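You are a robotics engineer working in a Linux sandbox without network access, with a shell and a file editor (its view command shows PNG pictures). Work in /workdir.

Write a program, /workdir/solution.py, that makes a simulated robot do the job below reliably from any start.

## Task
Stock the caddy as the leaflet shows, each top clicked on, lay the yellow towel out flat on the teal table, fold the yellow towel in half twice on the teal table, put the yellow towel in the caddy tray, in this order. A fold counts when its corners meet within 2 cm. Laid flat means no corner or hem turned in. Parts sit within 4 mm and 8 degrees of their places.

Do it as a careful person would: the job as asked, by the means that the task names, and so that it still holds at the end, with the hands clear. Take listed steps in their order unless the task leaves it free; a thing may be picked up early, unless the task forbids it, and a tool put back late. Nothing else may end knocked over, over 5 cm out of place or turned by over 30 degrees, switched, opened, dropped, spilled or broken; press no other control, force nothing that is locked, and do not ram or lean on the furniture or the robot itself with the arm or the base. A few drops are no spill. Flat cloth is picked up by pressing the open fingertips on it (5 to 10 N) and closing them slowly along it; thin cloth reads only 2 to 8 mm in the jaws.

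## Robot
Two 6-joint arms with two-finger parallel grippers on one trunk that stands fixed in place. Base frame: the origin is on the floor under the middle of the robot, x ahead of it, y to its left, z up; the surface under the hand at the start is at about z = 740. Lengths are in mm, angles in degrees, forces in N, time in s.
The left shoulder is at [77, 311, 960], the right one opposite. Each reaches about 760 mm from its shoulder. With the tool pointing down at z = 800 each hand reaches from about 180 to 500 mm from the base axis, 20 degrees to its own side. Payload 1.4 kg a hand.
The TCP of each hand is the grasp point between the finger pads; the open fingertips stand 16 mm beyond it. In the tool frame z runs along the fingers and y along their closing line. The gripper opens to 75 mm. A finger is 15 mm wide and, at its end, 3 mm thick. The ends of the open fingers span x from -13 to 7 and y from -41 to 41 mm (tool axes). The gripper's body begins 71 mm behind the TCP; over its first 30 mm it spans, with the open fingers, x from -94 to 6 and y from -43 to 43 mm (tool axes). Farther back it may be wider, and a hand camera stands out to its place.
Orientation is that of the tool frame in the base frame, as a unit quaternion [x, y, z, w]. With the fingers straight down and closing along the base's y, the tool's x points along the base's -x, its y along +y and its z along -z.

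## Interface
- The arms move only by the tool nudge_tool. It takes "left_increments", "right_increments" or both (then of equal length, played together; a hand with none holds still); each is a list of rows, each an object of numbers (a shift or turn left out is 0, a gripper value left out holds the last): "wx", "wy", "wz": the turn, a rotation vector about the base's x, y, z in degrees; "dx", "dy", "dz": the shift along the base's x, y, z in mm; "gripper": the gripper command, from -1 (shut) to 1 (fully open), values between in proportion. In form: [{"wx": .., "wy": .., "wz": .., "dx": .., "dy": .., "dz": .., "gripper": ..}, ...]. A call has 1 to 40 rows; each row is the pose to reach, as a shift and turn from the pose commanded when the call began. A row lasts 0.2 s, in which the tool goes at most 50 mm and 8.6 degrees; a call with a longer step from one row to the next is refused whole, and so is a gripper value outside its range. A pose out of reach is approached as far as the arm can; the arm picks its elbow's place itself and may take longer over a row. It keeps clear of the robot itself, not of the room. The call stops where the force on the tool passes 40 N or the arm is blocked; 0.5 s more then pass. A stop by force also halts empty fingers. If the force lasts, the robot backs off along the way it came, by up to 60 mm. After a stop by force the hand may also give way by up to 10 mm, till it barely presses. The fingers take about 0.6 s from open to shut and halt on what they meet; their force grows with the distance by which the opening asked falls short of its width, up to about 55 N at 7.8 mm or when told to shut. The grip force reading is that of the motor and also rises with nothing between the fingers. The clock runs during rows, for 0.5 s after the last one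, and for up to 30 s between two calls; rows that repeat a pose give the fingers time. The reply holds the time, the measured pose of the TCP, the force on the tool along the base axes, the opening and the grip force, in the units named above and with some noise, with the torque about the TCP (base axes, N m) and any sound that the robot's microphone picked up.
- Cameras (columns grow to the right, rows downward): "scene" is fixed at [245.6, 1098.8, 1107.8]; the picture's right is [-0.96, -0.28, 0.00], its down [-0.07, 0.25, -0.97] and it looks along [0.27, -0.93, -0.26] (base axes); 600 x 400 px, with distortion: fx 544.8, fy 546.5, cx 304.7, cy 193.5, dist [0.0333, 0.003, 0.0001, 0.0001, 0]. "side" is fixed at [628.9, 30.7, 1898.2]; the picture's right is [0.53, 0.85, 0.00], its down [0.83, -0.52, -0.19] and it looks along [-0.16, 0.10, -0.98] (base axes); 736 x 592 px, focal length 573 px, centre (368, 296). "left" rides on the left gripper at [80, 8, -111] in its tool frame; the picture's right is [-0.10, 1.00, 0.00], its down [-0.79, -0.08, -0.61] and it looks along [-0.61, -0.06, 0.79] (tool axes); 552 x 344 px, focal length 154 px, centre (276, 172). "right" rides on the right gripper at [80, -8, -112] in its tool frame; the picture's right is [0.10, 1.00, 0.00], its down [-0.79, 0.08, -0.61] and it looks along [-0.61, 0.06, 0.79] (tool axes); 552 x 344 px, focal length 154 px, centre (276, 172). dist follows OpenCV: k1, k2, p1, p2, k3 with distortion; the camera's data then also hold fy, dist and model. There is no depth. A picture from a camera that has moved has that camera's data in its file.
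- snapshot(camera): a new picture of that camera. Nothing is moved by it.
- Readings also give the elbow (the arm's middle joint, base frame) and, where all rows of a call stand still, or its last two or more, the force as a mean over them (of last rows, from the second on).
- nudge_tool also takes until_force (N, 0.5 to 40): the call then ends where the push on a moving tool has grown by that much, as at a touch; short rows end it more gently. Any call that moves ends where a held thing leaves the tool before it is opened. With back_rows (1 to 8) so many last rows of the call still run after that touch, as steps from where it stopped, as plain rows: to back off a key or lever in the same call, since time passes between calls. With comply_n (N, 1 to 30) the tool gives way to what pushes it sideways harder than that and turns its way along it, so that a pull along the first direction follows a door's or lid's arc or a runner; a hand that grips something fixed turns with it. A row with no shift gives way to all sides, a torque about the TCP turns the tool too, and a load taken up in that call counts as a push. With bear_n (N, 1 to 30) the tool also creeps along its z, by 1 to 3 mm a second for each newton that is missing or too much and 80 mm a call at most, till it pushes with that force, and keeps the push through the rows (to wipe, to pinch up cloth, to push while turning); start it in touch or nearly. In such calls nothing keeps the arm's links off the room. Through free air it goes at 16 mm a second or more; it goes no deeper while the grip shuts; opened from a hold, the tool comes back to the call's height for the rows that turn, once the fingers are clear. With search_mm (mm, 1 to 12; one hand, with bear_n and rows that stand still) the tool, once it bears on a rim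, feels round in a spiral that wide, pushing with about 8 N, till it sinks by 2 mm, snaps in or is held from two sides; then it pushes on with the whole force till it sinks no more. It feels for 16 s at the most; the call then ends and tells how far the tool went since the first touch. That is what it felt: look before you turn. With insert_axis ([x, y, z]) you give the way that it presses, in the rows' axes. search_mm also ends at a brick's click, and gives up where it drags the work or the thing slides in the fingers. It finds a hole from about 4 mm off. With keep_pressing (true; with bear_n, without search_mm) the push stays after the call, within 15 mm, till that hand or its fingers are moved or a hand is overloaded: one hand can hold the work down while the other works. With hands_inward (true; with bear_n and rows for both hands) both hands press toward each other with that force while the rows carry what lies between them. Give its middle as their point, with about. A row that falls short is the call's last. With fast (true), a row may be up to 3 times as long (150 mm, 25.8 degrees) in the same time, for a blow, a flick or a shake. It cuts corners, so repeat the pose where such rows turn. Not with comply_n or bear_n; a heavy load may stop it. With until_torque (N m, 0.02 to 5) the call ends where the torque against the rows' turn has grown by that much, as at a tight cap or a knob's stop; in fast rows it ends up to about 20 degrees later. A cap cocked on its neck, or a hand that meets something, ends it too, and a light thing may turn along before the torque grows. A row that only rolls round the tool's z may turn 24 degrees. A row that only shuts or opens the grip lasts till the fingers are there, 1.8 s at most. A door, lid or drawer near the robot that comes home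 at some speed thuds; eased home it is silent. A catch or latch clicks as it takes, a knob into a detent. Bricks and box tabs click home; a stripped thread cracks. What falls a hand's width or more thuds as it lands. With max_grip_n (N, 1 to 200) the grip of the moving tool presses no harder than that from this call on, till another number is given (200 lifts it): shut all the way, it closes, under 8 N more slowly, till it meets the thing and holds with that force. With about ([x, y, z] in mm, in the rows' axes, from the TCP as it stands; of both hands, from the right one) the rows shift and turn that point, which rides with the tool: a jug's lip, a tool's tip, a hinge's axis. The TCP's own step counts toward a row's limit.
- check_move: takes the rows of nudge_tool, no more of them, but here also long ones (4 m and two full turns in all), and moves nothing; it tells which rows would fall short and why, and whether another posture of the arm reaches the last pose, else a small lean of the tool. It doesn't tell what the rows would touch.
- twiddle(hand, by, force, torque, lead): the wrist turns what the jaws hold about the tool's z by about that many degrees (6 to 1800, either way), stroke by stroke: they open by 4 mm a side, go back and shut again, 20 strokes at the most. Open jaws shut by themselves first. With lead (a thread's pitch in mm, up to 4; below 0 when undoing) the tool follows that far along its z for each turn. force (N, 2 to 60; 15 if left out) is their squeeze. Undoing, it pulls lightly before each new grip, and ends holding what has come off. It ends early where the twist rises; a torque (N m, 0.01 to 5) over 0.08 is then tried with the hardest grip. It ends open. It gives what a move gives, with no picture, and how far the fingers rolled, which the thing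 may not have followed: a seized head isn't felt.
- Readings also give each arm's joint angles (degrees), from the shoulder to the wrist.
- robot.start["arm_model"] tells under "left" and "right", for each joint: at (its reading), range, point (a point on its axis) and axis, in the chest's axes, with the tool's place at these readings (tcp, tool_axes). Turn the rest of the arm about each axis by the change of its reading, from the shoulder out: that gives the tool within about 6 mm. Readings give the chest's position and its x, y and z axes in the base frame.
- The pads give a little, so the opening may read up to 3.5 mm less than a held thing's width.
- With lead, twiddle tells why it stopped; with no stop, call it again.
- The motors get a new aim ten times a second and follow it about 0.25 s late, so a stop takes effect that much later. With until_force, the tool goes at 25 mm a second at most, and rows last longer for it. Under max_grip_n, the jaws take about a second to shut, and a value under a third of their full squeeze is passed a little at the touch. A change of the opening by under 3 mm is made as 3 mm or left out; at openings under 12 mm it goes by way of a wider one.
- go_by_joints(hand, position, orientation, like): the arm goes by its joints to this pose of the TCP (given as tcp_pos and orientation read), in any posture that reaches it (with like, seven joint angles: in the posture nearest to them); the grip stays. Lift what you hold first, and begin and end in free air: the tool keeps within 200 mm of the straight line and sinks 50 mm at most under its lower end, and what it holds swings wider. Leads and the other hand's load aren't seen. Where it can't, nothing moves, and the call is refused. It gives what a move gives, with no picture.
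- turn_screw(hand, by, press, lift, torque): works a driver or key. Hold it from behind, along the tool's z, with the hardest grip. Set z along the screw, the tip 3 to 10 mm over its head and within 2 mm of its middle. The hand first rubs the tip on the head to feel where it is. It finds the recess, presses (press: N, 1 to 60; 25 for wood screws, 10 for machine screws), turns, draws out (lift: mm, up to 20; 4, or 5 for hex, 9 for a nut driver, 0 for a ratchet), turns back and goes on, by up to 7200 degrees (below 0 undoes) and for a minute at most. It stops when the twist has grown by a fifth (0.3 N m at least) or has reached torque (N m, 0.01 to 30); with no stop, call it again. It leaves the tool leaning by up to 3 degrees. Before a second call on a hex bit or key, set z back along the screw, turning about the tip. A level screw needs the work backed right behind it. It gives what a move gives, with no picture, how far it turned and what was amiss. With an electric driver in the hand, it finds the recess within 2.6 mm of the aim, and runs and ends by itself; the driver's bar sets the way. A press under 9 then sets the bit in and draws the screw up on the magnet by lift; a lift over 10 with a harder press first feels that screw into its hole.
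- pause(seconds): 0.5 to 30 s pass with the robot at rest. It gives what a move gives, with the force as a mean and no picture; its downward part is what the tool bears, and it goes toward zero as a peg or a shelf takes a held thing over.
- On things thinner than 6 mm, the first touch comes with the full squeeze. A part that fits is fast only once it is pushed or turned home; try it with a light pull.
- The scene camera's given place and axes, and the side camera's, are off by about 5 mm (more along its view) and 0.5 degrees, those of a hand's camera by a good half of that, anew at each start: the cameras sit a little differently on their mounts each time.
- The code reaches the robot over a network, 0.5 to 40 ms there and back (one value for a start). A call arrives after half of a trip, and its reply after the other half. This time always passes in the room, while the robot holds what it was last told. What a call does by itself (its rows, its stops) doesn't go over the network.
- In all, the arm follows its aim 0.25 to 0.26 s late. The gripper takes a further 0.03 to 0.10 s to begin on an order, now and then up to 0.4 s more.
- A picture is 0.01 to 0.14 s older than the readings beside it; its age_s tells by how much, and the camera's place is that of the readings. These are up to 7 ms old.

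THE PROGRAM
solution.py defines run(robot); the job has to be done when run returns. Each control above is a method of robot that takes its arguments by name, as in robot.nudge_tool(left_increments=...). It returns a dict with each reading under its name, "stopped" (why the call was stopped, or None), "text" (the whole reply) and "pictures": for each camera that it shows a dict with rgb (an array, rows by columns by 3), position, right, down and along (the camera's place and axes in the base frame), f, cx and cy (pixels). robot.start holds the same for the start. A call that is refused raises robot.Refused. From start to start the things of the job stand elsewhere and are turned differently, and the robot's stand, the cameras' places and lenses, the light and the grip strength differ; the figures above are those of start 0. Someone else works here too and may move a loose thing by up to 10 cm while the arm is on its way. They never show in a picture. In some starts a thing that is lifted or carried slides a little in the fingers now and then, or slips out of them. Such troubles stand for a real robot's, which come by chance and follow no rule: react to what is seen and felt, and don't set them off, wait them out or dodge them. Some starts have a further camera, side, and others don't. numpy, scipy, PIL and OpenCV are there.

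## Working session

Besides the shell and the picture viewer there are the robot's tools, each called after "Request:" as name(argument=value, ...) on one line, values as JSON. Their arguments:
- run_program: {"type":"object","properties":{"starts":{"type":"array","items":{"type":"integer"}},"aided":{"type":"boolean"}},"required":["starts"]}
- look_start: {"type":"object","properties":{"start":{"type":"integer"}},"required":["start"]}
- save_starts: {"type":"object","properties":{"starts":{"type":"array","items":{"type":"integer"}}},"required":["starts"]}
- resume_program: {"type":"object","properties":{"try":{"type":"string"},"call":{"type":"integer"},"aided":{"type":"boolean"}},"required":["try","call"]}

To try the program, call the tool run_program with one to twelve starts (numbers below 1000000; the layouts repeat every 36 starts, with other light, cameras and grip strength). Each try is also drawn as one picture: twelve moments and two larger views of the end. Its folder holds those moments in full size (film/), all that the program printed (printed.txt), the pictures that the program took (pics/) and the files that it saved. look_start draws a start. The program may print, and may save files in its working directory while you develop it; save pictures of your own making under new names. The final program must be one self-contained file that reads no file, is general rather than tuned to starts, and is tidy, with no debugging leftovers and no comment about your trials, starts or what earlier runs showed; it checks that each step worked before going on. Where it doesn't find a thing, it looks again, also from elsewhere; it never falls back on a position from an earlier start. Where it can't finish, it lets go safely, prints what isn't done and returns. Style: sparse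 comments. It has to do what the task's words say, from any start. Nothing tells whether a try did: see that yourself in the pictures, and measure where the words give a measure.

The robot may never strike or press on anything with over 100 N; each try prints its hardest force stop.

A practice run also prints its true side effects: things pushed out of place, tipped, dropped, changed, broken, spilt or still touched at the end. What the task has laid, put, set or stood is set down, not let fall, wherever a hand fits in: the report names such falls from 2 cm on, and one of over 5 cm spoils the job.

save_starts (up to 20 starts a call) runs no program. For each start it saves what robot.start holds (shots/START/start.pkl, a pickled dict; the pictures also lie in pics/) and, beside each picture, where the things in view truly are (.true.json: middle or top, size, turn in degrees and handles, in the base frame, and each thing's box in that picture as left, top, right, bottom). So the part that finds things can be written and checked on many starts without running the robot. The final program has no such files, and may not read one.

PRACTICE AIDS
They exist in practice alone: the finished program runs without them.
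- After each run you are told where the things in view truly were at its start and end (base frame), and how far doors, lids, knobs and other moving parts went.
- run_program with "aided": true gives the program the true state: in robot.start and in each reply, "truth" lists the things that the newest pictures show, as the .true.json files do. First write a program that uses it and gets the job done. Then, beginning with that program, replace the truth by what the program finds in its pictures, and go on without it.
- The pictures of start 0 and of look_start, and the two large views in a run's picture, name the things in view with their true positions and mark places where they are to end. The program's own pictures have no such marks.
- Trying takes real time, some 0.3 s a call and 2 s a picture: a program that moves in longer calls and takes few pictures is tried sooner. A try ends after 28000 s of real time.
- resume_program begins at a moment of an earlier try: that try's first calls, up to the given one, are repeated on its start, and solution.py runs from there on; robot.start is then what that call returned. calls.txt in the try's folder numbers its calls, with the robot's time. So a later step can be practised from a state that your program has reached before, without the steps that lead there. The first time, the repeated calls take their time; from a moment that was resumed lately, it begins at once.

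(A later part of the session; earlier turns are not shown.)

```bash
cd /workdir && cat src/h_shape.py src/e_motion.py src/z_dev.py src/y_main.py
```

```text
def sharpness(rays):
    """How finely a camera resolves the table at the ends of these rays; 1 from 300 mm straight above."""
    return -300 * rays[..., 2] / (rays ** 2).sum(-1)


class Shape:
    """The towel's outline on the table, pieced together from several views."""

    SIDE = 332.0
    STEP = 2.0

    def __init__(self, views, grid, height=6.5):
        self.grid, points = grid, grid.points(height)
        total, weight, bare = 0.0, 1e-4, 0.0
        for view in views:
            warm = np.clip(0.5 + 2.5 * (np.exp(view.red) - np.exp(view.blue) - 0.1), 0, 1)
            known = cv2.dilate(np.maximum(view.teal, view.cloth()), disc(1))
            values, seen = view.read(np.dstack([warm * known, known, cv2.erode(view.teal, disc(2))]), points)
            under, sure = view.read(np.dstack([warm * known, known]), grid.points(1))
            trust = seen * sharpness(points - view.p) ** 4
            cloth = np.minimum(values[..., 0], 1 - sure * (under[..., 1] - under[..., 0]))
            total, weight = total + trust * cloth, weight + trust * values[..., 1]
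            bare = np.maximum(bare, values[..., 2] * (trust > 0.01))
        self.known = weight > 0.01
        self.cover = blur(total / weight * (1 - bare) * self.known, 0.7)
        count, labels, stats, _ = cv2.connectedComponentsWithStats(np.uint8(self.cover > 0.5))
        self.mask = np.zeros(labels.shape, np.uint8)
        self.area, self.outline = 0.0, np.zeros((0, 2))
        if count > 1:
            contours = cv2.findContours(np.uint8(labels == 1 + np.argmax(stats[1:, 4])), cv2.RETR_EXTERNAL,
                                        cv2.CHAIN_APPROX_NONE)[0]
            cv2.drawContours(self.mask, contours, 0, 1, -1)
            self.area = self.mask.sum() * grid.step ** 2
        if self.area > 1500:
            self.outline = self.trace(contours[0][:, 0, ::-1] * grid.step + grid.low)

    @property
    def centre(self):
        return self.grid.xy[self.mask > 0].mean(0).astype(float)

    def hidden(self):
        """The points of the outline beyond which nothing was seen."""
        sure = cv2.erode(np.float32(self.known), disc(3), borderValue=0)
        return self.outline[sample(sure, self.grid.cells(self.outline) + 0.5) < 0.5]

    def agrees(self, view, xy):
        """Whether a new view shows the towel round that place as it was."""
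        points = self.grid.points(3)[norm(self.grid.xy - xy, axis=2) < 110]
        inside = sample(blur(self.mask, 3), self.grid.cells(points[:, :2]) + 0.5)
        (teal, seen), cloth = view.read(view.teal, points), view.read(view.cloth(), points)[0]
        shares = [(seen * part * wrong).sum() / ((seen * part).sum() + 50)
                  for part, wrong in ((inside > 0.95, teal), (inside < 0.05, cloth))]
        note("agrees", np.array(shares) * 100)  #dev
        return shares[0] < 0.1 and shares[1] < 0.3

    def trace(self, cells):
        """The outline, anticlockwise and evenly spaced."""
        if cv2.contourArea(np.float32(cells), True) < 0:
            cells = cells[::-1]
        smooth = sum(np.roll(cells, k, 0) for k in range(-2, 3)) / 5
        along = unit(np.roll(smooth, -1, 0) - np.roll(smooth, 1, 0))
        outward = np.c_[along[:, 1], -along[:, 0]]
        offsets = np.arange(-4, 5.1, 0.5)
        cover = sample(self.cover, self.grid.cells(smooth[:, None] + offsets[:, None] * outward[:, None]) + 0.5)
        points = smooth + (offsets[0] - 0.25 + 0.5 * (cover > 0.5).sum(1))[:, None] * outward
        points = np.r_[points, points[:1]]
        length = np.r_[0, np.cumsum(norm(np.diff(points, axis=0), axis=1))]
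        stations = np.arange(0, length[-1], self.STEP)
        return np.c_[np.interp(stations, length, points[:, 0]), np.interp(stations, length, points[:, 1])]

    def run(self, index, way, longest=340.0):
        """The line along which the outline leaves a corner, and how far it keeps to a line."""
        points = self.outline[(index + way * np.arange(3, int(longest / self.STEP))) % len(self.outline)]
        centre = points[:14].mean(0)
        along = np.linalg.svd(points[:14] - centre)[2][0]
        along *= np.sign(along @ (points[13] - points[0]))
        count = 14
        while count < len(points):
            chord = unit(points[count] - points[0])
            if np.abs((points[:count] - points[0]) @ [chord[1], -chord[0]]).max() > 2.5 + 0.05 * count:
                break
            count += 1
        return centre, along, self.STEP * (count + 2)

    def corners(self, widest=140.0):
        """The outline's convex corners, anticlockwise."""
        points, found = self.outline, []
        ahead, behind = (unit(np.roll(points, k, 0) - points) for k in (-10, 10))
        angles = np.degrees(np.arctan2(cross(ahead, behind), (ahead * behind).sum(1))) % 360
        least = np.min([np.roll(angles, k) for k in range(-10, 11)], axis=0)
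        for index in np.nonzero((angles <= least) & (angles < widest))[0]:
            (a, onward, first), (b, back, second) = self.run(index, 1), self.run(index, -1)
            meet = a + onward * cross(b - a, back) / max(cross(onward, back), 0.1)
            found.append(Corner(meet if norm(meet - points[index]) < 7 else points[index], (onward, back),
                                (first, second), norm(meet - points[index]), index))
        return found

    def quad(self):
        """The four corners that span most of the outline."""
        quads = itertools.combinations(self.corners(), 4)
        return max(quads, key=lambda quad: cv2.contourArea(np.float32([c.xy for c in quad])), default=None)

    def box(self):
        """The corners of the least rectangle round the outline."""
        points = cv2.boxPoints(cv2.minAreaRect(np.float32(self.outline))).astype(float) if len(self.outline) else []
        return [Corner(points[k - 1], unit(points[[k, k - 2]] - points[k - 1])) for k in range(len(points))]

    def measure(self):
        """The quad, its sides' lengths and how far the outline strays from it."""
        quad = self.quad()
        if quad is None:
            return None, np.zeros(4), np.inf
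        points = np.array([corner.xy for corner in quad])
        polygon = np.float32(points)
        stray = max(abs(cv2.pointPolygonTest(polygon, tuple(point), True)) for point in self.outline)
        return quad, norm(np.roll(points, -1, 0) - points, axis=1), stray


class Corner:
    """A corner of the outline, with its two edges, how far they run straight and how much it is rounded off."""

    def __init__(self, xy, edges, lengths=(0, 0), blunt=0.0, index=0):
        self.xy, self.edges, self.lengths, self.blunt, self.index = xy, edges, lengths, blunt, index
        self.inward = unit(edges[0] + edges[1])
        self.angle = np.degrees(np.arccos(np.clip(edges[0] @ edges[1], -1, 1)))

    @property
    def bite(self):
        """How deep to pinch it: a clean corner needs little, and then comes out of the jaws without creases."""
        return 29.0 if self.likeness > 0.6 and min(self.lengths) > 70 else 36.0

    @property
    def likeness(self):
        """How much it looks like one of the towel's own corners, from 0 to 1."""
        return np.exp(-((self.angle - 88) / 28) ** 2) * (0.6 + 0.4 * min(*self.lengths, 150) / 150)


def clearance(poses, opening, obstacles, held=None, table=True):
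    points = hand_points(opening)
    if held:
        points = np.vstack([points, held.kind.clouds[0][::3] @ held.axes.T + held.origin])
    points = np.array([p + points @ R.T for p, R in poses])
    wrist = points[:, (hand_points(opening)[:, 2] < -30).nonzero()[0], 2].min() - TABLE
    return min([wrist] * table + [obstacle.gap(points).min() for obstacle in obstacles])


def apart(first, second):
    return norm(first[:, None] - second, axis=2).min()


def glide(start, end, count):
    """Even steps from one (place, attitude, opening) to another."""
    swing = turn_of(end[1] @ start[1].T)
    return [(start[0] + t * (end[0] - start[0]), turn(t * swing) @ start[1], start[2] + t * (end[2] - start[2]))
            for t in np.linspace(0, 1, count + 1)[1:]]


def rows_for(start, end, pace):
    return max(norm(end[0] - start[0]) / pace, np.degrees(norm(turn_of(end[1] @ start[1].T))) / 8, 1)


class Step:
    """A pose to go to, the opening to have there and the force to push with; pace is in mm a row."""

    def __init__(self, p, R, opening=None, force=None, pace=45.0, rows=1):
        self.p, self.R, self.opening = np.array(p, float), R, opening
        self.force, self.pace, self.rows = force, pace, rows


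class Arm:
    def __init__(self, rig, side):
        self.rig, self.side = rig, side
        self.sign = 1 if side == "left" else -1
        self.model = Model(rig.robot.start, side)
        self.aim = self.model.chain(self.q)[:2]
        self.asked, self.held = OPEN, None

    @property
    def q(self):
        """The joint readings, sharpened by the finer reading of the tool's place."""
        q = np.radians(self.rig.readings[self.side + "_joint angles"])[Model.JOINTS]
        got, _, points, axes = self.model.chain(q)
        J = np.cross(axes, got - points)
        return q + J @ np.linalg.solve(J.T @ J + 4e4 * np.eye(3), self.rig.readings[self.side + "_tcp_pos"] - got)

    @property
    def width(self):
        return self.rig.readings[self.side + "_grip_width"]

    @property
    def force(self):
        return np.array(self.rig.readings[self.side + "_contact_force"])

    def pose(self):
        return self.model.tool(self.q)

    def radial(self, xy):
        return bearing(np.asarray(xy)[:2] - self.model.base[:2])

    def trust_readings(self):
        """Counts the next move from where the hand is, so that it makes up for the joints' lag."""
        self.aim = self.model.chain(self.q)[:2]

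    def move(self, *steps, **options):
        return self.rig.move({self: steps}, **options)

    def arc(self, start, end, count=None):
        """Poses from one to another, swinging round the arm's base."""
        base, polar = self.model.base[:2], []
        for p, R in (start, end):
            angle = self.radial(p)
            polar.append((np.array([norm(p[:2] - base), angle, p[2]]), turn(-np.radians(angle) * UP) @ R))
        (a, first), (b, last) = polar
        rolls = [np.radians(wrap(bearing(R[:, 1]) - 90)) for R in (first, last)]
        first, last = turn(-rolls[0] * UP) @ first, turn(-rolls[1] * UP) @ last
        count = count or int(np.ceil(max(norm(end[0] - start[0]) / 85, abs(rolls[1] - rolls[0]) / 0.25, 1)))
        poses = []
        for t in np.linspace(0, 1, count + 1)[1:]:
            radius, angle, z = a + t * (b - a)
            yaw = np.radians(angle) + rolls[0] + t * (rolls[1] - rolls[0])
            poses.append((np.r_[base + radius * heading(angle), z],
                          turn(yaw * UP) @ turn(t * turn_of(last @ first.T)) @ first))
        return poses

    def within_reach(self, p, R, pull=0.0, bend=35.0):
        inward = -np.r_[heading(self.radial(p)), 0]
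        pull = min(pull, max(norm((p - self.model.base)[:2]) - 260, 0))
        for shift in (0, 15, 30, 50, 75, 100, 140, -20, -40):
            if self.model.reaches(p + (pull + shift) * inward, R, bend):
                return p + (pull + shift) * inward
        return None

    def swung(self, R, xy, degrees):
        """The attitude with its fingers swung away from the arm's base."""
        return swung(R, heading(self.radial(xy)), degrees)

    def raised(self, p, R, height, pull):
        for frame, degrees in itertools.product((R, attitude(bearing(R[:, 1]) - 90)), (0, 15, 30)):
            frame = self.swung(frame, p, degrees)
            place = self.within_reach(np.r_[p[:2], height], frame, pull)
            if place is not None:
                return place, frame
        return None

    def route(self, p, R, obstacles, opening=None):
        """Steps up, over and down to a pose, as low as the obstacles allow."""
        start, options = self.pose(), []
        width = self.width if self.held else max(self.width, opening or 0)
        for pull, rise in [(pull, rise) for pull in (0, 70, 140) for rise in (0, 20, 40, 65, 95, 130)]:
            height = max(start[0][2], p[2]) + rise
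            ends = [self.raised(*pose, height, pull) for pose in (start, (p, R))]
            if None in ends:
                continue
            poses = [ends[0], *self.arc(*ends), (p, R)]
            dense = [ends[0], *self.arc(*ends, 4 * len(poses)), *((at, R) for at in line(ends[1][0], p, 5)[1:3])]
            room = min(clearance(dense, width, obstacles, self.held), 14)
            options.append((room - 0.01 * len(options), poses))
            if room == 14:
                break
        room, poses = max(options, key=lambda option: option[0], default=(-1, None))
        note("route room", room, len(options)) if room < 13 else None  #dev
        if room < min(clearance([start], width, obstacles, self.held) - 8, 0) or poses is None:
            raise Failure("no free way for the %s hand" % self.side)
        if norm(poses[0][0] - start[0]) < 1 and np.allclose(poses[0][1], start[1]):
            poses = poses[1:]
        if len(poses) > 1 and norm(poses[-2][0] - p) < 1 and np.allclose(poses[-2][1], R):
            poses = poses[:-1]
        pace = 35 if self.held else 45
        return [Step(*pose, None if k == 0 and len(poses) > 1 else opening, pace=pace) for k, pose in enumerate(poses)]

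    def settle(self, p, R, within=1.0, tries=2):
        for _ in range(tries):
            at, frame = self.pose()
            if norm(at - p) < within and norm(turn_of(R @ frame.T)) < 0.01:
                break
            self.trust_readings()
            self.move(Step(p, R))

    def snap(self):
        if self.q[2] < np.radians(50):
            self.rig.call("pause", seconds=1.5)
        picture = self.rig.call("snapshot", camera=self.side)["pictures"][self.side]
        return View(self.model, self.q, self.width, picture)


class Rig:
    def __init__(self, robot):
        self.robot, self.readings, self.heard = robot, dict(robot.start), ""
        self.left, self.right = self.arms = [Arm(self, "left"), Arm(self, "right")]

    def call(self, name, **arguments):
        reply = getattr(self.robot, name)(**arguments)
        self.readings.update(reply)
        self.heard += str(reply.get("heard", ""))
        return reply

    def move(self, plans, rest=1, **options):
        """Plays the arms' steps side by side. Returns why it stopped short, or None."""
        tracks = {arm: [(*arm.aim, arm.asked)] for arm in plans}
        for steps in zip(*plans.values()):
            legs = [(track[-1], (*arm.model.command(step.p, step.R, step.force),
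                                 track[-1][2] if step.opening is None else step.opening))
                    for (arm, track), step in zip(tracks.items(), steps)]
            count = np.ceil(max(max(rows_for(*leg, step.pace), step.rows) for step, leg in zip(steps, legs)))
            for track, leg in zip(tracks.values(), legs):
                track += glide(*leg, int(count))
        return self.play({arm: arm.model.attainable(track[1:]) for arm, track in tracks.items()}, rest, options)

    def play(self, tracks, rest, options):
        tracks, setbacks = {arm: track + track[-1:] * rest for arm, track in tracks.items()}, 0
        while any(tracks.values()):
            chunks = {arm: [(*arm.aim, arm.asked)] for arm in tracks}
            for items in zip(*tracks.values()):
                count = np.ceil(max(rows_for(chunk[-1], item, 48) - 0.01 for chunk, item in zip(chunks.values(), items)))
                for chunk, item in zip(chunks.values(), items):
                    chunk += glide(chunk[-1], item, int(count))
            rows = {arm.side + "_increments": [self.row(arm, *item) for item in chunk[1:41]] for arm, chunk in chunks.items()}
            reply = self.call("nudge_tool", **rows, **options)
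            short = dict(re.findall(r"(left|right) hand out of reach.*?row (\d+)", reply["text"]))
            played = min(map(int, short.values()), default=40)
            for arm, chunk in chunks.items():
                p, R, arm.asked = chunk[:played + 1][-1]
                arm.aim, tracks[arm] = (p, R), chunk[played + 1:][2 * len(short):] or chunk[played + 1:][-1:]
                if arm.side in short or reply["stopped"]:
                    arm.trust_readings()
            setbacks += bool(short)
            note("short", [l[60:] for l in reply["text"].splitlines() if "out of reach" in l]) if short else None  #dev
            if reply["stopped"] or setbacks > 4:
                note("stopped:", reply["stopped"])  #dev
                return reply["stopped"] or "out of reach"
        return None

    @staticmethod
    def row(arm, p, R, opening):
        values = [*(p - arm.aim[0]), *np.degrees(turn_of(R @ arm.aim[1].T)), np.clip(2 * opening / OPEN - 1, -1, 1)]
        return dict(zip(("dx", "dy", "dz", "wx", "wy", "wz", "gripper"), map(float, values)))

    def swing(self, goals, opening=None):
        """Takes hands that are clear of the table's things to their poses."""
        starts = {arm: arm.pose() for arm in goals}
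        count = max(len(arm.arc(starts[arm], goal)) for arm, goal in goals.items())
        for arm in goals:
            arm.trust_readings()
        return self.move({arm: [Step(p, R, opening) for p, R in arm.arc(starts[arm], goal, count)]
                          for arm, goal in goals.items()})


import os, pickle, time, traceback
DEV = {'t0': time.time(), 'log': None, 'n': 0, 'time': 0}
cv2.setNumThreads(1)
np.set_printoptions(precision=1, suppress=True, linewidth=200)


def note(*words):
    text = ' '.join('%.2f' % w if isinstance(w, (float, np.floating)) else str(w) for w in words)
    print('[%d %.0fs %.0fr]' % (DEV['n'], DEV['time'], time.time() - DEV['t0']), text, file=DEV['log'], flush=True)


def keep(name, rgb):
    if DEV['log'] or DEV.get('dir'):
        cv2.imwrite(os.path.join(DEV.get('dir', '.'), '%04d_%s.png' % (DEV['n'], name)), np.clip(rgb, 0, 255).astype(np.uint8)[..., ::-1])


class Recorder:
    def __init__(self, robot):
        self.robot, self.start, self.Refused = robot, robot.start, robot.Refused
        self.file = open('calls.pkl', 'wb'); DEV['log'] = open('notes.txt', 'w'); self.put('start', {}, robot.start)

    def put(self, name, args, reply):
        r = dict(reply)
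        if 'truth' in r: DEV['truth'] = {t['name']: t for t in r['truth']}
        DEV['time'] = r.get('time', DEV['time'])
        r['pictures'] = {k: dict(p, rgb=cv2.imencode('.png', p['rgb'])[1]) for k, p in r.get('pictures', {}).items()}
        pickle.dump((name, args, r), self.file); self.file.flush()

    def __getattr__(self, name):
        def call(**args):
            DEV['n'] += 1
            try: reply = getattr(self.robot, name)(**args)
            except self.Refused as e:
                self.put(name, args, {'refused': str(e)}); note('REFUSED', e); raise
            self.put(name, args, reply)
            return reply
        return call


_run = globals().get('run')


def run(robot):
    robot = Recorder(robot)
    try: globals().get('trial', _run)(robot)
    except Exception:
        note(traceback.format_exc()); print(traceback.format_exc()[-300:])


NAMES = {'tin': 'wax tin', 'applicator': 'wax applicator', 'bottle': 'polish bottle', 'lid': 'wax tin lid', 'cap': 'polish cap', 'grip': 'applicator grip'}


def _offset(self):
    t = DEV.get('truth', {}).get('waxing caddy')
    if t and self.scene.caddy: DEV['off'] = np.r_[self.scene.caddy.xy - t['centre'][:2], 0]
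    return DEV.get('off', np.zeros(3))


def _truth(self, name, foot, view=None, held=False):
    t = DEV.get('truth', {}).get(NAMES[name])
    if not t: return ''
    return 'true-est %s tilt %s' % (np.r_[t['centre'][:2], t['centre'][2] - t['size'][2] / 2] + _offset(self) - foot, t.get('tilt'))


def _report(self, tag):
    s = self.scene
    note(tag, 'caddy', s.caddy.pose, 'off', _offset(self), 'leaflet', s.leaflet and s.leaflet.pose, {k: p.xy for k, p in s.parts.items()})


Cell.truth, Cell.report = _truth, _report


class _Out(pickle.Pickler):
    def persistent_id(self, obj):
        if isinstance(obj, type) and globals().get(obj.__name__) is obj: return obj.__name__
        if isinstance(obj, Recorder) or type(obj).__name__ == 'Replay': return 'robot'
        if isinstance(obj, np.ndarray) and obj.ndim > 1 and obj.size > 150000: return 'none'


def checkpoint(state, tag=''):
    if DEV['log']:
        with open('state_%04d.pkl' % DEV['n'], 'wb') as f: _Out(f).dump(state)
        note('checkpoint', tag)


def restore(path, robot):
    class In(pickle.Unpickler):
        def persistent_load(self, name): return robot if name == 'robot' else None if name == 'none' else globals()[name]
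    DEV['n'] = int(path[-8:-4])
    return In(open(path, 'rb')).load()


def _towel(h):
    t = DEV.get('truth', {}).get('yellow towel')
    return (np.array(t['own_corners']) + _offset(h.cell) - [0, 0, TABLE], t) if t else (None, None)


def true_corner(h, xy):
    c, t = _towel(h)
    if c is None: return ''
    k = int(np.argmin(norm(c[:, :2] - xy, axis=1)))
    return 'true %d at %s' % (k, np.r_[c[k, :2] - xy, c[k, 2]])


def _flat(c): return ' '.join('(%d %d %d)' % tuple(p) for p in c.round())


def held(h, grips, tag):
    for arm in grips: keep(tag.replace(' ', '') + '_' + arm.side, arm.snap().rgb)
    try: keep(tag.replace(' ', '') + '_scene', h.rig.call('snapshot', camera='scene')['pictures']['scene']['rgb']) if tag in ('taut', 'over', 'carried') else None
    except Exception: pass
    c, t = _towel(h)
    note(tag, [(arm.side, arm.width, (h.tip(arm) - [0, 0, TABLE]).round()) for arm in grips], '' if c is None else _flat(c))


def show(h, tag):
    c, t = _towel(h); s = h.shape
    g = Grid(h.last - 250, h.last + 250, 1.25)
    im = np.ascontiguousarray(np.clip(g.average(h.views, lambda v: v.rgb, 3, 0.001)[0], 0, 255).astype(np.uint8))
    f = lambda p: tuple(np.int32(g.cells(p[:2]) + .5))
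    if tag != 'end':
        for p in s.outline: cv2.circle(im, f(p), 0, (255, 0, 0), -1)
        for k in s.corners(160): cv2.putText(im, '%d' % k.angle, f(k.xy - 22 * k.inward + [4, -12]), 0, .4, (0, 0, 0))
    if c is not None:
        for k, p in enumerate(c): cv2.circle(im, f(p), 2, (0, 0, 255), 1); cv2.putText(im, '%d:%d' % (k, p[2]), f(p + [-8 * (k - 1.5), 4, 0]), 0, .35, (255, 255, 255))
        note(tag, _flat(c), 'open', t['lies_open'], 'top', t['top_z'] - TABLE, 'area', s.area / 332 ** 2, 'SPREAD', max(norm((a - b)[:2]) for a in c for b in c))
    keep(tag, im)
    if c is not None and t['lies_open'] < 0.6 and s.measure()[2] < 25 or tag == 'end':
        with open('views_%04d.pkl' % DEV['n'], 'wb') as f: pickle.dump([(np.uint8(v.rgb), np.uint8(v.clear), v.p, v.R, v.focal, v.centre) for v in h.views] + [[k.xy for k in s.quad() or []], c], f)


def run(robot):
    cell, left = Cell(robot), ["stock the caddy", "lay the towel flat, fold it twice and put it in the tray"]
    try:
        cell.survey()
        for worker in (Stocker, Folder):
            worker(cell).run()
            left.pop(0)
    except (Failure, robot.Refused) as failure:
        print("Not done: %s (%s)." % ("; ".join(left), failure))
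    try:
        cell.withdraw()
    except (Failure, robot.Refused) as failure:
        print("The hands are not parked (%s)." % failure)
```

```bash
cd /workdir && cat src/g_stock.py src/f_look.py; cat geo.py t52.py fs.py ff.py
```

```text
class Stocker:
    """Puts the bottle, the applicator and the tin into their wells, and clicks each one's top on."""

    PAIRS = (("bottle", "cap"), ("applicator", "grip"), ("tin", "lid"))
    OVERLAP = {"cap": 13.5, "grip": 10.0, "lid": 10.0}
    HOVER = 15.0
    SHIFTS = [(0, 0), (0, 0)] + [1.8 * heading(angle) for angle in (0, 180, 90, 270)]

    def __init__(self, cell):
        self.cell, self.scene, self.rig = cell, cell.scene, cell.rig

    def run(self):
        for base, top in self.PAIRS:
            self.install(base, None)
            self.install(top, base)

    def goal(self, name, base):
        """Where the part's foot ends, and the height at which it meets the rim."""
        if base is None:
            well = self.scene.caddy.well(name)
            return at_height(well, Caddy.FLOOR + 3), well[2] + 1
        under = self.scene.parts[base]
        rim = under.origin[2] + under.kind.height
        return np.r_[under.xy, rim - self.OVERLAP[name]], rim

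    def install(self, name, base):
        for _ in range(12):
            checkpoint(self, name)  #dev
            part = self.scene.parts.get(name) or self.cell.seek(name)
            plan = self.plan_direct(part, base)
            if plan is None:
                self.relay(part)
                continue
            arm, picking, placing = plan
            if self.pick(arm, part, picking) and self.seat(arm, name, base, placing):
                return
        raise Failure("the %s is not in its place" % name)

    def best_yaw(self, arm, kind, foot, tilt, opening, but, force=0.0, least=20.0):
        """The cheapest attitude with that tilt in which the arm can hold such a part there, and its cost."""
        obstacles, radial, options = self.scene.obstacles(*but), arm.radial(foot), []
        for turned in range(-90, 91, 15):
            R = attitude(radial + turned, tilt)
            p = foot + kind.grasp(R)
            room, hidden = clearance([(p, R)], opening, obstacles), max(165 - (p + R @ arm.model.mount)[0], 0)
            if room > 2.5:
                options.append((abs(turned) / 9 + 3 * max(12 - room, 0) ** 1.3 + hidden, turned, p, R))
        best = (np.inf, None)
        for cost, _, p, R in sorted(options, key=lambda option: option[:2]):
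            if cost >= best[0]:
                break
            room = clearance([arm.model.command(p, R, -force * UP)], opening, [Trunk], table=False) if force else 99
            bend = min(arm.model.bend(p, R), arm.model.bend(p + 45 * UP, R) + 6)
            cost += 1.2 * max(52 - bend, 0) + 8 * max(14 - room, 0)
            if bend > least and room > 4 and cost < best[0]:
                best = (cost, R)
        return best

    @staticmethod
    def gape(kind):
        return min(2 * kind.radius + 22, OPEN)

    def plan_direct(self, part, base):
        arm, foot, plans = self.cell.left, self.goal(part.name, base)[0], []
        for tilt in (0, 10, 20, 28, -10):
            first, picking = self.best_yaw(arm, part.kind, part.origin, tilt, self.gape(part.kind), [part], least=42)
            if picking is not None:
                second, placing = self.best_yaw(arm, part.kind, foot, tilt, 2 * part.kind.radius + 9,
                                                [part, self.scene.parts.get(base)], 26 if base else 5)
                plans.append((first + second + 0.25 * abs(tilt), picking, placing))
        cost, picking, placing = min(plans, key=lambda plan: plan[0], default=(np.inf, None, None))
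        note("direct", part.name, [round(plan[0], 1) for plan in plans])  #dev
        return (arm, picking, placing) if cost < np.inf else None

    def free_spots(self, part):
        """Places on the table with room round them that the left hand reaches nearly upright, the best first."""
        grid = Grid((self.cell.near_edge() + 55, -140), (560, 420), 15)
        room = np.min([thing.gap(grid.points(0)) for thing in self.scene.obstacles(part)], axis=0) - part.kind.radius
        reach = norm(grid.xy - self.cell.left.model.base[:2], axis=2)
        cost = 2 * np.maximum(60 - room, 0) + np.maximum(reach - 430, 0) + 0.15 * norm(grid.xy - part.xy, axis=2)
        cost[(room < 22) | (reach < 240) | (reach > 540) | (norm(grid.xy - part.xy, axis=2) < 40)] = np.inf
        spots = []
        while len(spots) < 8 and cost.min() < np.inf:
            spots.append(grid.best(-cost)[0])
            cost[norm(grid.xy - spots[-1], axis=2) < 45] = np.inf
        return spots

    def relay(self, part):
        """Sets a part that is awkward to reach down on a better spot."""
        plans, spots = [], self.free_spots(part)
        for arm in self.cell.arms:
            for tilt in (0, 15, 25, 32, 38, 43, 48, 53, 58, -12, -20, -26):
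                first, picking = self.best_yaw(arm, part.kind, part.origin, tilt, self.gape(part.kind), [part])
                for rank, xy in enumerate(spots if picking is not None else ()):
                    second, placing = self.best_yaw(arm, part.kind, at_height(xy, 0), tilt, self.gape(part.kind), [part])
                    if placing is not None:
                        plans.append((first + second + 0.4 * abs(tilt) + 2 * rank, arm, picking, placing, xy))
                        break
        if not plans:
            raise Failure("the %s is out of reach" % part.name)
        _, arm, picking, placing, xy = min(plans, key=lambda plan: plan[0])
        note("relay", part.name, arm.side, part.xy, xy, np.degrees(np.arccos(-picking[2, 2])))  #dev
        if self.pick(arm, part, picking):
            self.set_down(arm, xy, placing)

    def still_there(self, arm, part):
        """Looks at the part; where it has been moved, finds it again."""
        view = arm.snap()
        self.scene.register(view)
        fresh = Part(part.name, part.xy)
        matched = fresh.refine([view])
        note("look", part.name, matched, fresh.xy - part.xy, self.cell.truth(part.name, fresh.origin, view))  #dev
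        if matched > 0.45 and norm(fresh.xy - part.xy) < 4:
            self.cell.take_in(arm, view)
            return view, fresh
        del self.scene.parts[part.name]
        self.cell.take_in(arm, view)
        self.scene.parts[part.name] = part
        if not self.cell.spot(part.name, [view], self.cell.table_grid(part.xy)):
            self.cell.seek(part.name)
        return None, None

    def pick(self, arm, part, R):
        kind, opening = part.kind, self.gape(part.kind)
        above = max(45, kind.height - kind.tips + 12)
        p = part.origin + kind.grasp(R)
        hover = arm.within_reach(p + above * UP, R, bend=14)
        if hover is None or self.cell.go(arm, hover, R, opening) or not self.still_there(arm, part)[0]:
            return False
        p = part.origin + kind.grasp(R)
        arm.trust_readings()
        stopped = arm.move(Step(p + 25 * UP, R, pace=25), Step(p + 5 * UP, R, pace=12))
        view, fresh = (None, None) if stopped else self.still_there(arm, part)
        if view is None:
            arm.move(Step(hover, R))
            return False
        p = arm.pose()[0] + fresh.origin + kind.grasp(R) - view.tool()[0]
        arm.trust_readings()
        arm.move(Step(p, R, 2 * kind.radius + 8, rows=2), rest=0)
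        arm.settle(p, R, 1.5, 1)
        arm.move(Step(p, R, 2 * kind.radius - 4, rows=3), Step(p, R, 0.0), rest=2)
        note("shut", part.name, arm.width, arm.pose()[0] - p)  #dev
        if not -6 < arm.width - 2 * kind.radius < 3:
            arm.move(Step(p, R, OPEN, rows=3), Step(hover, R, pace=25))
            return False
        view = arm.snap()
        self.scene.register(view)
        matched = fresh.refine([view])
        arm.held = Held(fresh, view)
        note("held", matched, arm.held.origin, self.cell.truth(part.name, fresh.origin, view))  #dev
        del self.scene.parts[part.name]
        arm.move(Step(p + 15 * UP, R, pace=10), rest=0)
        return self.keeps(arm)

    def keeps(self, arm):
        """Whether the part is still in the jaws; if not, finds it again."""
        held = arm.held
        if -6 < arm.width - 2 * held.kind.radius < 3:
            return True
        note("LOST", held.name, arm.width)  #dev
        p, R = arm.pose()
        arm.held, self.scene.parts[held.name] = None, Part(held.name, p)
        arm.move(Step(p + 30 * UP, R, OPEN, rows=3))
        self.cell.seek(held.name)
        return False

    def carry(self, arm, foot, R, but=()):
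        for _ in range(3):
            stopped = self.cell.go(arm, foot - R @ arm.held.origin, R, but=but)
            if not self.keeps(arm):
                return False
            if not stopped:
                return True
        raise Failure("the %s hand is blocked" % arm.side)

    def release(self, arm, p, R):
        kind, arm.held = arm.held.kind, None
        arm.move(Step(p, R, rows=2), Step(p, R, 2 * kind.radius - 2, rows=1), Step(p, R, 2 * kind.radius + 9, rows=4),
                 Step(p, R), Step(p + (kind.height - kind.tips + 10) * UP, R, pace=12), rest=0)

    def set_down(self, arm, xy, R):
        name = arm.held.name
        if not self.carry(arm, at_height(xy, self.HOVER + 5), R):
            return
        view = arm.snap()
        arm.held.follow(view)
        p, R = self.aim(arm, view, at_height(xy, 0))[:2]
        arm.trust_readings()
        arm.move(Step(p + 6 * UP, R, pace=6), Step(p - 4 * UP, R, pace=3))
        note("set down", arm.pose()[0] - p)  #dev
        arm.trust_readings()
        self.release(arm, arm.pose()[0] + 2 * UP, R)
        self.scene.parts[name] = Part(name, xy)

    def put_aside(self, arm):
        """Stands the held part on the table, to take a new hold of it."""
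        held = arm.held
        tool = arm.pose()
        part, tilt = Part(held.name, held.pose(tool)[0]), np.degrees(np.arccos(-tool[1][2, 2]))
        for xy in self.free_spots(part):
            R = self.best_yaw(arm, held.kind, at_height(xy, 0), tilt, self.gape(held.kind), [])[1]
            if R is not None:
                return self.set_down(arm, xy, R)
        raise Failure("there is no room to put the %s down" % held.name)

    def aim(self, arm, view, foot):
        """The tool's pose that stands the held part upright on that spot, and how far it is off to the side."""
        (p, R), seen = arm.pose(), view.tool()
        origin, axes = arm.held.pose(seen)
        note("aim", (foot - origin), self.cell.truth(arm.held.name, origin, view, True))  #dev
        swing = turn(np.cross(axes[:, 2], UP))
        return p + foot - seen[0] - swing @ (origin - seen[0]), swing @ R, norm((foot - origin)[:2])

    def line_up(self, arm, name, base, R, shift, arrived):
        """Lowers the held part by stages to just over its seat. Returns the tool's pose at the seat, and its depth."""
        gaps, checked = [10, 7, 5, 4], arrived
        while True:
            foot, rim = self.goal(name, base)
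            if not arrived and not self.carry(arm, np.r_[foot[:2], rim + self.HOVER], R, [self.scene.parts.get(base)]):
                return None
            view = self.cell.look(arm)
            if not checked and not self.cell.check_caddy(arm, view):
                checked = True
                continue
            if not arm.held.follow(view):
                return self.put_aside(arm)
            foot, rim = self.goal(name, base)
            p, R, off = self.aim(arm, view, foot + np.r_[shift, 0])
            if not gaps or (len(gaps) < 3 and off < 1):
                return p, R, rim - foot[2]
            arrived = checked = True
            arm.trust_readings()
            arm.move(Step(p + (rim - foot[2] + gaps.pop(0)) * UP, R, pace=5))
            if not self.keeps(arm):
                return None

    def press(self, arm, p, R):
        """Pushes harder and harder till the top snaps on."""
        for force in range(6, 31, 4):
            if "snap" in self.rig.heard or arm.move(Step(p, R, force=-force * UP, rows=3)):
                break
            note("push", force, arm.pose()[0] - p, arm.force, self.rig.heard)  #dev
        arm.move(Step(p, R, rows=3), rest=0)
        return "snap" in self.rig.heard

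    def seat(self, arm, name, base, R):
        for attempt, shift in enumerate(self.SHIFTS):
            lined = self.line_up(arm, name, base, R, shift, attempt > 0)
            if lined is None:
                return False
            (p, R, depth), self.rig.heard = lined, ""
            arm.trust_readings()
            arm.move(Step(p - UP, R, pace=2.5))
            note("peck", shift, arm.pose()[0] - p, "depth", depth, arm.force)  #dev
            if not self.keeps(arm):
                return False
            if arm.pose()[0][2] > p[2] + depth - 4 and attempt >= (name != "grip"):
                self.rig.call("nudge_tool", left_increments=[{}] * 3, bear_n=10, search_mm=3, insert_axis=[0, 0, -1])
                arm.trust_readings()
                note("search", arm.pose()[0] - p, arm.force, self.rig.heard, self.rig.readings["text"].splitlines()[-3:])  #dev
            at = arm.pose()[0]
            if at[2] < p[2] + depth - 4 and (base is None or self.press(arm, at, R)):
                self.release(arm, at, R)
                return self.confirm(arm, name, base)
            arm.move(Step(p + (depth + self.HOVER + 3) * UP, R, pace=6))
        self.put_aside(arm)
        return False

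    def confirm(self, arm, name, base):
        """Looks whether the part sits in its place."""
        foot, (p, R) = self.goal(name, base)[0], arm.pose()
        height = foot[2] - TABLE if base else Caddy.FLOOR
        arm.move(Step(p + 15 * UP, R, 65))
        self.scene.caddy.filled.add(name)
        view, part = self.cell.look(arm), Part(name, foot, height)
        matched, off = part.refine([view], (3, 2, 2)), part.xy - foot[:2]
        note("placed", name, matched, off, self.cell.truth(name, part.origin, view))  #dev
        if base is None and (matched < 0.3 or norm(off) > 4):
            if self.cell.spot(name, [view], self.cell.table_grid(foot[:2])):
                self.scene.caddy.filled.discard(name)
                return False
        self.scene.parts[name] = Part(name, foot[:2] + off * min(0.6, 0.8 / (norm(off) + 1e-6)), height)
        return True


class Cell:
    """The robot and what it knows: looking, finding things and getting about."""

    # x, y, height, yaw, tilt and lean of the left hand and of the right hand.
    SURVEY = [((310, 300, 250, 0, 0, 0), (320, -290, 250, 0, 0, 0)),
              ((350, 390, 200, -45, 0, 15), (330, -80, 220, 60, 15, 0)),
              ((390, 270, 160, 70, 0, -25), (450, -60, 190, 20, 25, 5)),
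              ((320, 190, 160, 25, -8, 10), (290, -130, 170, 105, 0, -15)),
              ((490, 130, 200, -15, 28, 0), (420, -230, 170, -50, -5, 25)),
              ((420, -10, 190, -45, 22, 0), (270, -380, 200, 50, 0, 0)),
              ((270, 130, 180, -95, -5, 10), (500, -300, 220, 30, 25, -15))]

    def __init__(self, robot):
        self.rig = Rig(robot)
        self.left, self.right = self.arms = self.rig.arms
        self.scene = Scene(arm.model for arm in self.arms)

    def other(self, arm):
        return self.right if arm is self.left else self.left

    def survey(self):
        views = {arm: [View(arm.model, arm.q, arm.width, self.rig.robot.start["pictures"][arm.side])]
                 for arm in self.arms}
        for poses in self.SURVEY:
            self.rig.swing({arm: (at_height(pose, pose[2]), attitude(*pose[3:])) for arm, pose in zip(self.arms, poses)})
            for arm in self.arms:
                views[arm].append(arm.snap())
        scene, every = self.scene, views[self.left] + views[self.right]
        scene.caddy = Caddy.search(views[self.left]) or Caddy.search(every, range(-40, 50, 10))
        if scene.caddy is None:
            raise Failure("the caddy is not in sight")
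        rim = scene.caddy.world(rings([(150, 25)]))
        for arm in self.arms:
            fit_fingers(views[arm])
            for view in sorted(views[arm], key=lambda view: -view.sees(rim).sum() / norm(view.p - rim.mean(0))):
                view.place()
                scene.add(view)
            for view in views[arm]:
                view.place()
                view.mask_hand()
            scene.find_table([view for view in every if view.marks])
        scene.leaflet, scene.towel = Leaflet.search(every), Heap.search(every)
        for name in KINDS:
            self.spot(name, every, self.table_grid())
        for view in every:
            scene.register(view)
        scene.views = [view for view in every if view.marks]
        scene.kept = len(scene.views)
        scene.adjust(3)
        for view in every:
            view.forget()
        self.report("survey")  #dev

    def near_edge(self):
        edge = self.scene.edges.get("near")
        return edge.xy[0] if edge else self.scene.caddy.xy[0] - Caddy.HALF[0]

    def table_grid(self, around=None, reach=170):
        left = self.scene.edges["left"].xy[1] if "left" in self.scene.edges else 650.0
        low, high = np.array([self.near_edge(), -650.0]), np.array([self.near_edge() + 640, min(left, 650)])
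        if around is not None:
            low, high = np.maximum(low, around - reach), np.minimum(high, around + reach)
        return Grid(low, high, 3)

    def spot(self, name, views, grid):
        scene = self.scene
        clouds = [cloud for part in scene.parts.values() if part.name != name for cloud in part.clouds()]
        part = Part.search(name, [view.without(clouds) for view in views], grid,
                           scene.obstacles(scene.parts.get(name), scene.towel, Trunk))
        if part:
            scene.parts[name] = part
        return part

    def look(self, arm):
        view = arm.snap()
        self.take_in(arm, view)
        return view

    def take_in(self, arm, view):
        clear = view.clear.copy()
        if arm.held:
            arm.held.cover(view, view.clear, 0, 3)
        self.scene.add(view)
        view.clear = clear

    def go(self, arm, p, R, opening=None, but=()):
        if norm((self.other(arm).pose()[0] - p)[:2]) < 400 or (self.other(arm).pose()[0][1] - p[1]) * arm.sign > -300:
            self.park(self.other(arm))
        arm.trust_readings()
        return arm.move(*arm.route(p, R, self.scene.obstacles(*but), opening))

    def routes(self, goals):
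        """Routes of equal length for the hands, and how near they come to each other."""
        routes = {arm: arm.route(*goal, self.scene.obstacles(), OPEN) for arm, goal in goals.items()}
        count = max(map(len, routes.values()))
        routes = {arm: steps + steps[-1:] * (count - len(steps)) for arm, steps in routes.items()}
        bodies = [[arm.model.body(step.p, step.R) for step in routes[arm]] if arm in routes
                  else [arm.model.body(*arm.pose())] * count for arm in self.arms]
        return routes, min(map(apart, *bodies))

    def go_together(self, goals):
        routes, room = self.routes(goals)
        if room < 25 + 35 * (len(goals) == 1):
            for arm in self.arms:
                self.park(arm)
            routes = self.routes(goals)[0]
        for arm in goals:
            arm.trust_readings()
        return self.rig.move(routes)

    def park(self, arm):
        p, R = at_height((250, 430 * arm.sign), 200), attitude(20 * arm.sign)
        if norm(arm.pose()[0] - p) > 30:
            arm.trust_readings()
            arm.move(*arm.route(p, R, self.scene.obstacles()))

    def vantage(self, arm, xy, distance, turned=0.0):
        """A free pose from which the arm's camera has the place in sight."""
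        yaw = arm.radial(xy) + turned
        for tilt in (0, 10, 20, 30, 40, 50):
            R = attitude(yaw, tilt)
            p = at_height(xy, 0) - distance * R[:, 2]
            p[2] = max(p[2], TABLE + 135)
            if arm.model.reaches(p, R, 48) and clearance([(p, R)], OPEN, self.scene.obstacles()) > 15:
                return p, R
        return None

    def nearest_arm(self, xy):
        return min(self.arms, key=lambda arm: norm(xy - arm.model.base[:2]))

    def seek(self, name):
        """Looks for a part round the place where it was last seen, and then all over the table."""
        old = self.scene.parts.get(name)
        last = self.scene.caddy.xy - [0, 280] if old is None else old.xy
        views = []
        for shift in ((0, 0), (-90, -110), (110, 100), (110, -110), (-90, 110), (40, -300), (240, 0), (-40, 330)):
            xy = np.maximum(last + shift, [self.near_edge() + 70, -600])
            arm = self.nearest_arm(xy)
            pose = self.vantage(arm, xy, 190)
            if pose:
                self.go(arm, *pose, OPEN)
                views.append(self.look(arm))
                part = self.spot(name, views, self.table_grid()) or self.spot(name, views[-1:], self.table_grid())
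                if part:
                    return part
        raise Failure("the %s is not to be found" % name)

    def check_caddy(self, arm, view):
        """Whether the caddy is where it was; if not, finds it again."""
        view = view.without([cloud for part in self.scene.parts.values() for cloud in part.clouds()])
        if arm.held:
            arm.held.cover(view, view.clear, 0, 3)
        hits, count = support(view, Landmark.match(self.scene.caddy, view, 3), 1.5)
        note("caddy support", hits, count)  #dev
        if count < 12 or hits > 0.35 * count:
            return True
        self.seek_caddy(arm)
        return False

    def recheck_caddy(self, view):
        """Finds the caddy in a view that doesn't show it where it was."""
        if all(mark[0] is not self.scene.caddy for mark in view.marks):
            note("caddy not marked")  #dev
            self.find_caddy([view])

    def find_caddy(self, views):
        scene, old = self.scene, self.scene.caddy
        caddy = Caddy.search(views, np.degrees(old.pose[2]) + np.arange(-30, 31, 3)) if views else None
        if caddy:
            caddy.filled, scene.caddy = old.filled, caddy
            caddy.refine(views)
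            for part in scene.parts.values():
                if part.foot > 0:
                    part.pose[:2] = caddy.world(old.local(part.origin))[:2]
        return caddy

    def seek_caddy(self, arm):
        views = []
        for shift, turned in (((-30, -40), 0), ((-60, 60), -25), ((0, -140), 30)):
            pose = self.vantage(arm, self.scene.caddy.xy + shift, 240, turned)
            if pose:
                self.go(arm, *pose)
                views.append(arm.snap())
        if not self.find_caddy(views):
            raise Failure("the caddy is not to be found")
        for view in views:
            self.take_in(arm, view)

    def withdraw(self):
        """Sets down what a hand still holds, and takes the hands clear."""
        for arm in self.arms:
            if arm.held or arm.asked < 20:
                p, R = arm.pose()
                arm.trust_readings()
                arm.move(Step(*tip_pose(p + tip_of(R), 0, R), pace=5), until_force=12)
                (p, R), arm.held = arm.pose(), None
                arm.move(Step(p, R, min(arm.width + 20, OPEN), rows=4), Step(p + 80 * UP, R, pace=15))
            self.park(arm)
from off import *
import json
m=module(); m.note=lambda *a:None
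class Fake:
    class Refused(Exception): pass
    def __init__(s,st): s.start=pickle.load(open(f'/workdir/shots/{st}/start.pkl','rb'))
def folder(cx,cy,st=0,back=160):
    c=m.Cell(Fake(st)); s=c.scene; s.caddy=m.Caddy((cx,cy)); s.leaflet=m.Leaflet((cx+back,cy+80))
    s.edges['near']=m.TableEdge((cx-169,0),(-1,0),1300)
    for n,f in (('bottle',11),('applicator',11),('tin',11),('cap',95),('grip',39),('lid',40)):
        base={'cap':'bottle','grip':'applicator','lid':'tin'}.get(n,n); s.parts[n]=m.Part(n,s.caddy.well(base),f)
    return m.Folder(c)
LAY=[(320,155),(320,305),(320,405),(370,155),(370,355),(420,155),(420,305),(420,405),(470,305),(470,355)]
def side(xy,inward):
    b=m.bearing(inward); return m.Corner(np.array(xy,float),(m.heading(b-89),m.heading(b+89)),(80,80))
from geo import *
class S:
    def __init__(s,c,w,h,rot=0):
        u,v=m.heading(rot),m.heading(rot+90); s.outline=np.array([c+a*w/2*u+b*h/2*v for a,b in((-1,-1),(1,-1),(1,1),(-1,1))]); s.area=w*h; s.centre=np.array(c)
    box=m.Shape.box
for cx,cy in LAY:
    f=folder(cx,cy); limit,far=f.bounds(); out=[(cx,cy),int(limit),int(far)]
    log=[]
    def carry(c,pace=0,rest=1):
        for a,P in c.items(): log.append((min(int(a.model.bend(*p)) for p in P),max(int(a.model.bend(*p)) for p in P),int(f.room(P,12))))
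        return True
    f.carry=carry; f.slip_off=lambda *a,**k:None; f.take_one=lambda arm,o,r=None:(log.append('y%d t%d'%(o[0][1].yaw,o[0][1].tilt)),o[0][1])[1] if o else log.append('NONE')
    m.held=lambda *a:None; f.snap=lambda a:None; f.cell.recheck_caddy=lambda v:None
    f.shape=S(np.array([far-250,limit-185.]),168,334); f.last=f.shape.centre; f.draw_aside(); c=f.last
    f.shape=S(c,168,334); f.fold_again()
    f.shape=S(c+[0,82],168,172); f.stow(); print(*out,c.round(),log)
# corner offsets by layer: L1 near-left (bottom), L2 far-left, L3 far-right, L4 near-right (top)
import re,glob,sys,numpy as np
np.set_printoptions(precision=0,suppress=True,linewidth=220)
def pts(l): return np.array([list(map(float,x)) for x in re.findall(r'\((-?\d+) (-?\d+) (-?\d+)\)',l)])
f=lambda v:'%4d%4d'%tuple(np.round(v[:2]))
acc={}
for pat in sys.argv[1:]:
  for run in sorted(glob.glob('runs/'+pat),key=lambda s:(s.split('_')[0],int(s.split('start')[1]))):
    order=None; out=''; last=None
    for l in open(run+'/notes.txt'):
        if re.search(r'\] (shape|end) ',l):
            c=pts(l)
            if len(c)<4: continue
            last=c; op=float(re.search(r'open ([\d.]+)',l)[1])
            if order is None: continue
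            c=c[order]
            if stage in('half','aside') and op>0.4:
                out+=' %s L%s R%s |'%(stage,f(c[1]-c[0]),f(c[2]-c[3])); acc.setdefault(stage,[]).append(np.r_[(c[1]-c[0])[:2],(c[2]-c[3])[:2]]); stage='aside'
            elif op<0.4 or '] end' in l:
                tag='end' if '] end' in l else 'qu'; d=c-c[0]; sp=max(np.linalg.norm((a-b)[:2]) for a in c for b in c)
                out+=' %s %s,%s,%s z%d S%3d |'%(tag,f(d[1]),f(d[2]),f(d[3]),c[3,2],sp)
                if sp<45: acc.setdefault(tag,[]).append(d[1:,:2].ravel())
        if '] over ' in l and "'left'" in l and last is not None:
            near=np.argsort(last[:,0])[:2]; far=np.argsort(last[:,0])[2:]
            near=near[np.argsort(-last[near,1])]; far=far[np.argsort(-last[far,1])]
            order=[near[0],far[0],far[1],near[1]]; stage='half'; out+='\n   ' if out else ''
    print('%-12s'%run[5:].replace('start',''),out)
for k,v in acc.items(): print(k,len(v),'median',np.median(v,0),'std',np.std(v,0))
import re,glob,sys,numpy as np
np.set_printoptions(precision=0,suppress=True)
def pts(t): return np.array([[float(x) for x in m.split()] for m in re.findall(r'\((-?\d+ -?\d+ -?\d+)\)',t)])
for pat in sys.argv[1:]:
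  for run in sorted(glob.glob('runs/'+pat)):
    L=[re.match(r'\[(\d+) \d+s \d+r\] (.*)',l) for l in open(run+'/notes.txt')]; L=[(int(m[1]),m[2]) for m in L if m]
    for i,(n,t) in enumerate(L):
        if not t.startswith('fold plans'): continue
        before=[pts(x) for _,x in L[:i] if x.startswith('shape')][-1]
        seg=[]
        for _,x in L[i+1:]:
            seg.append(x)
            if x.startswith('shape'): break
        over=[x for x in seg if x.startswith('over')]
        if not over or not seg[-1].startswith('shape'): continue
        after=pts(seg[-1]); o=pts(over[0])
        tips=re.findall(r"'(left|right)', ([\d.]+), array\(\[([^\]]*)\]",over[0])
        for side,w,tip in tips:
            tip=np.array([float(x) for x in tip.split(',')])
            take=[x for x in seg if x.startswith('take '+side)][0]; arch=[x for x in seg if x.startswith('arch '+side)][0]
            k=int(re.search(r'true (\d)',take)[1]); nb=[(k+1)%4,(k-1)%4]; p=max(nb,key=lambda j:abs(before[j,0]-before[k,0]))
            yaw=re.search(r'yaw (\S+) tilt (\d+) al (\S+) bite (\d+)',take).groups(); a=arch.split()
            print(run[5:].replace('_start','/').ljust(7),side[0],'%4s %2s %s %s'%yaw,'tw %4d %4s %2s'%(float(a[3]),a[4],a[5]),'w',w,'low',before[p,:2],'tip',tip-[*before[p,:2],0],'top@over',o[k]-[*before[p,:2],0],'low moved',(o-before)[p,:2],(after-o)[p,:2],'top-low',after[k]-[*after[p,:2],0],int(np.hypot(*(after[k]-after[p])[:2])))
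```

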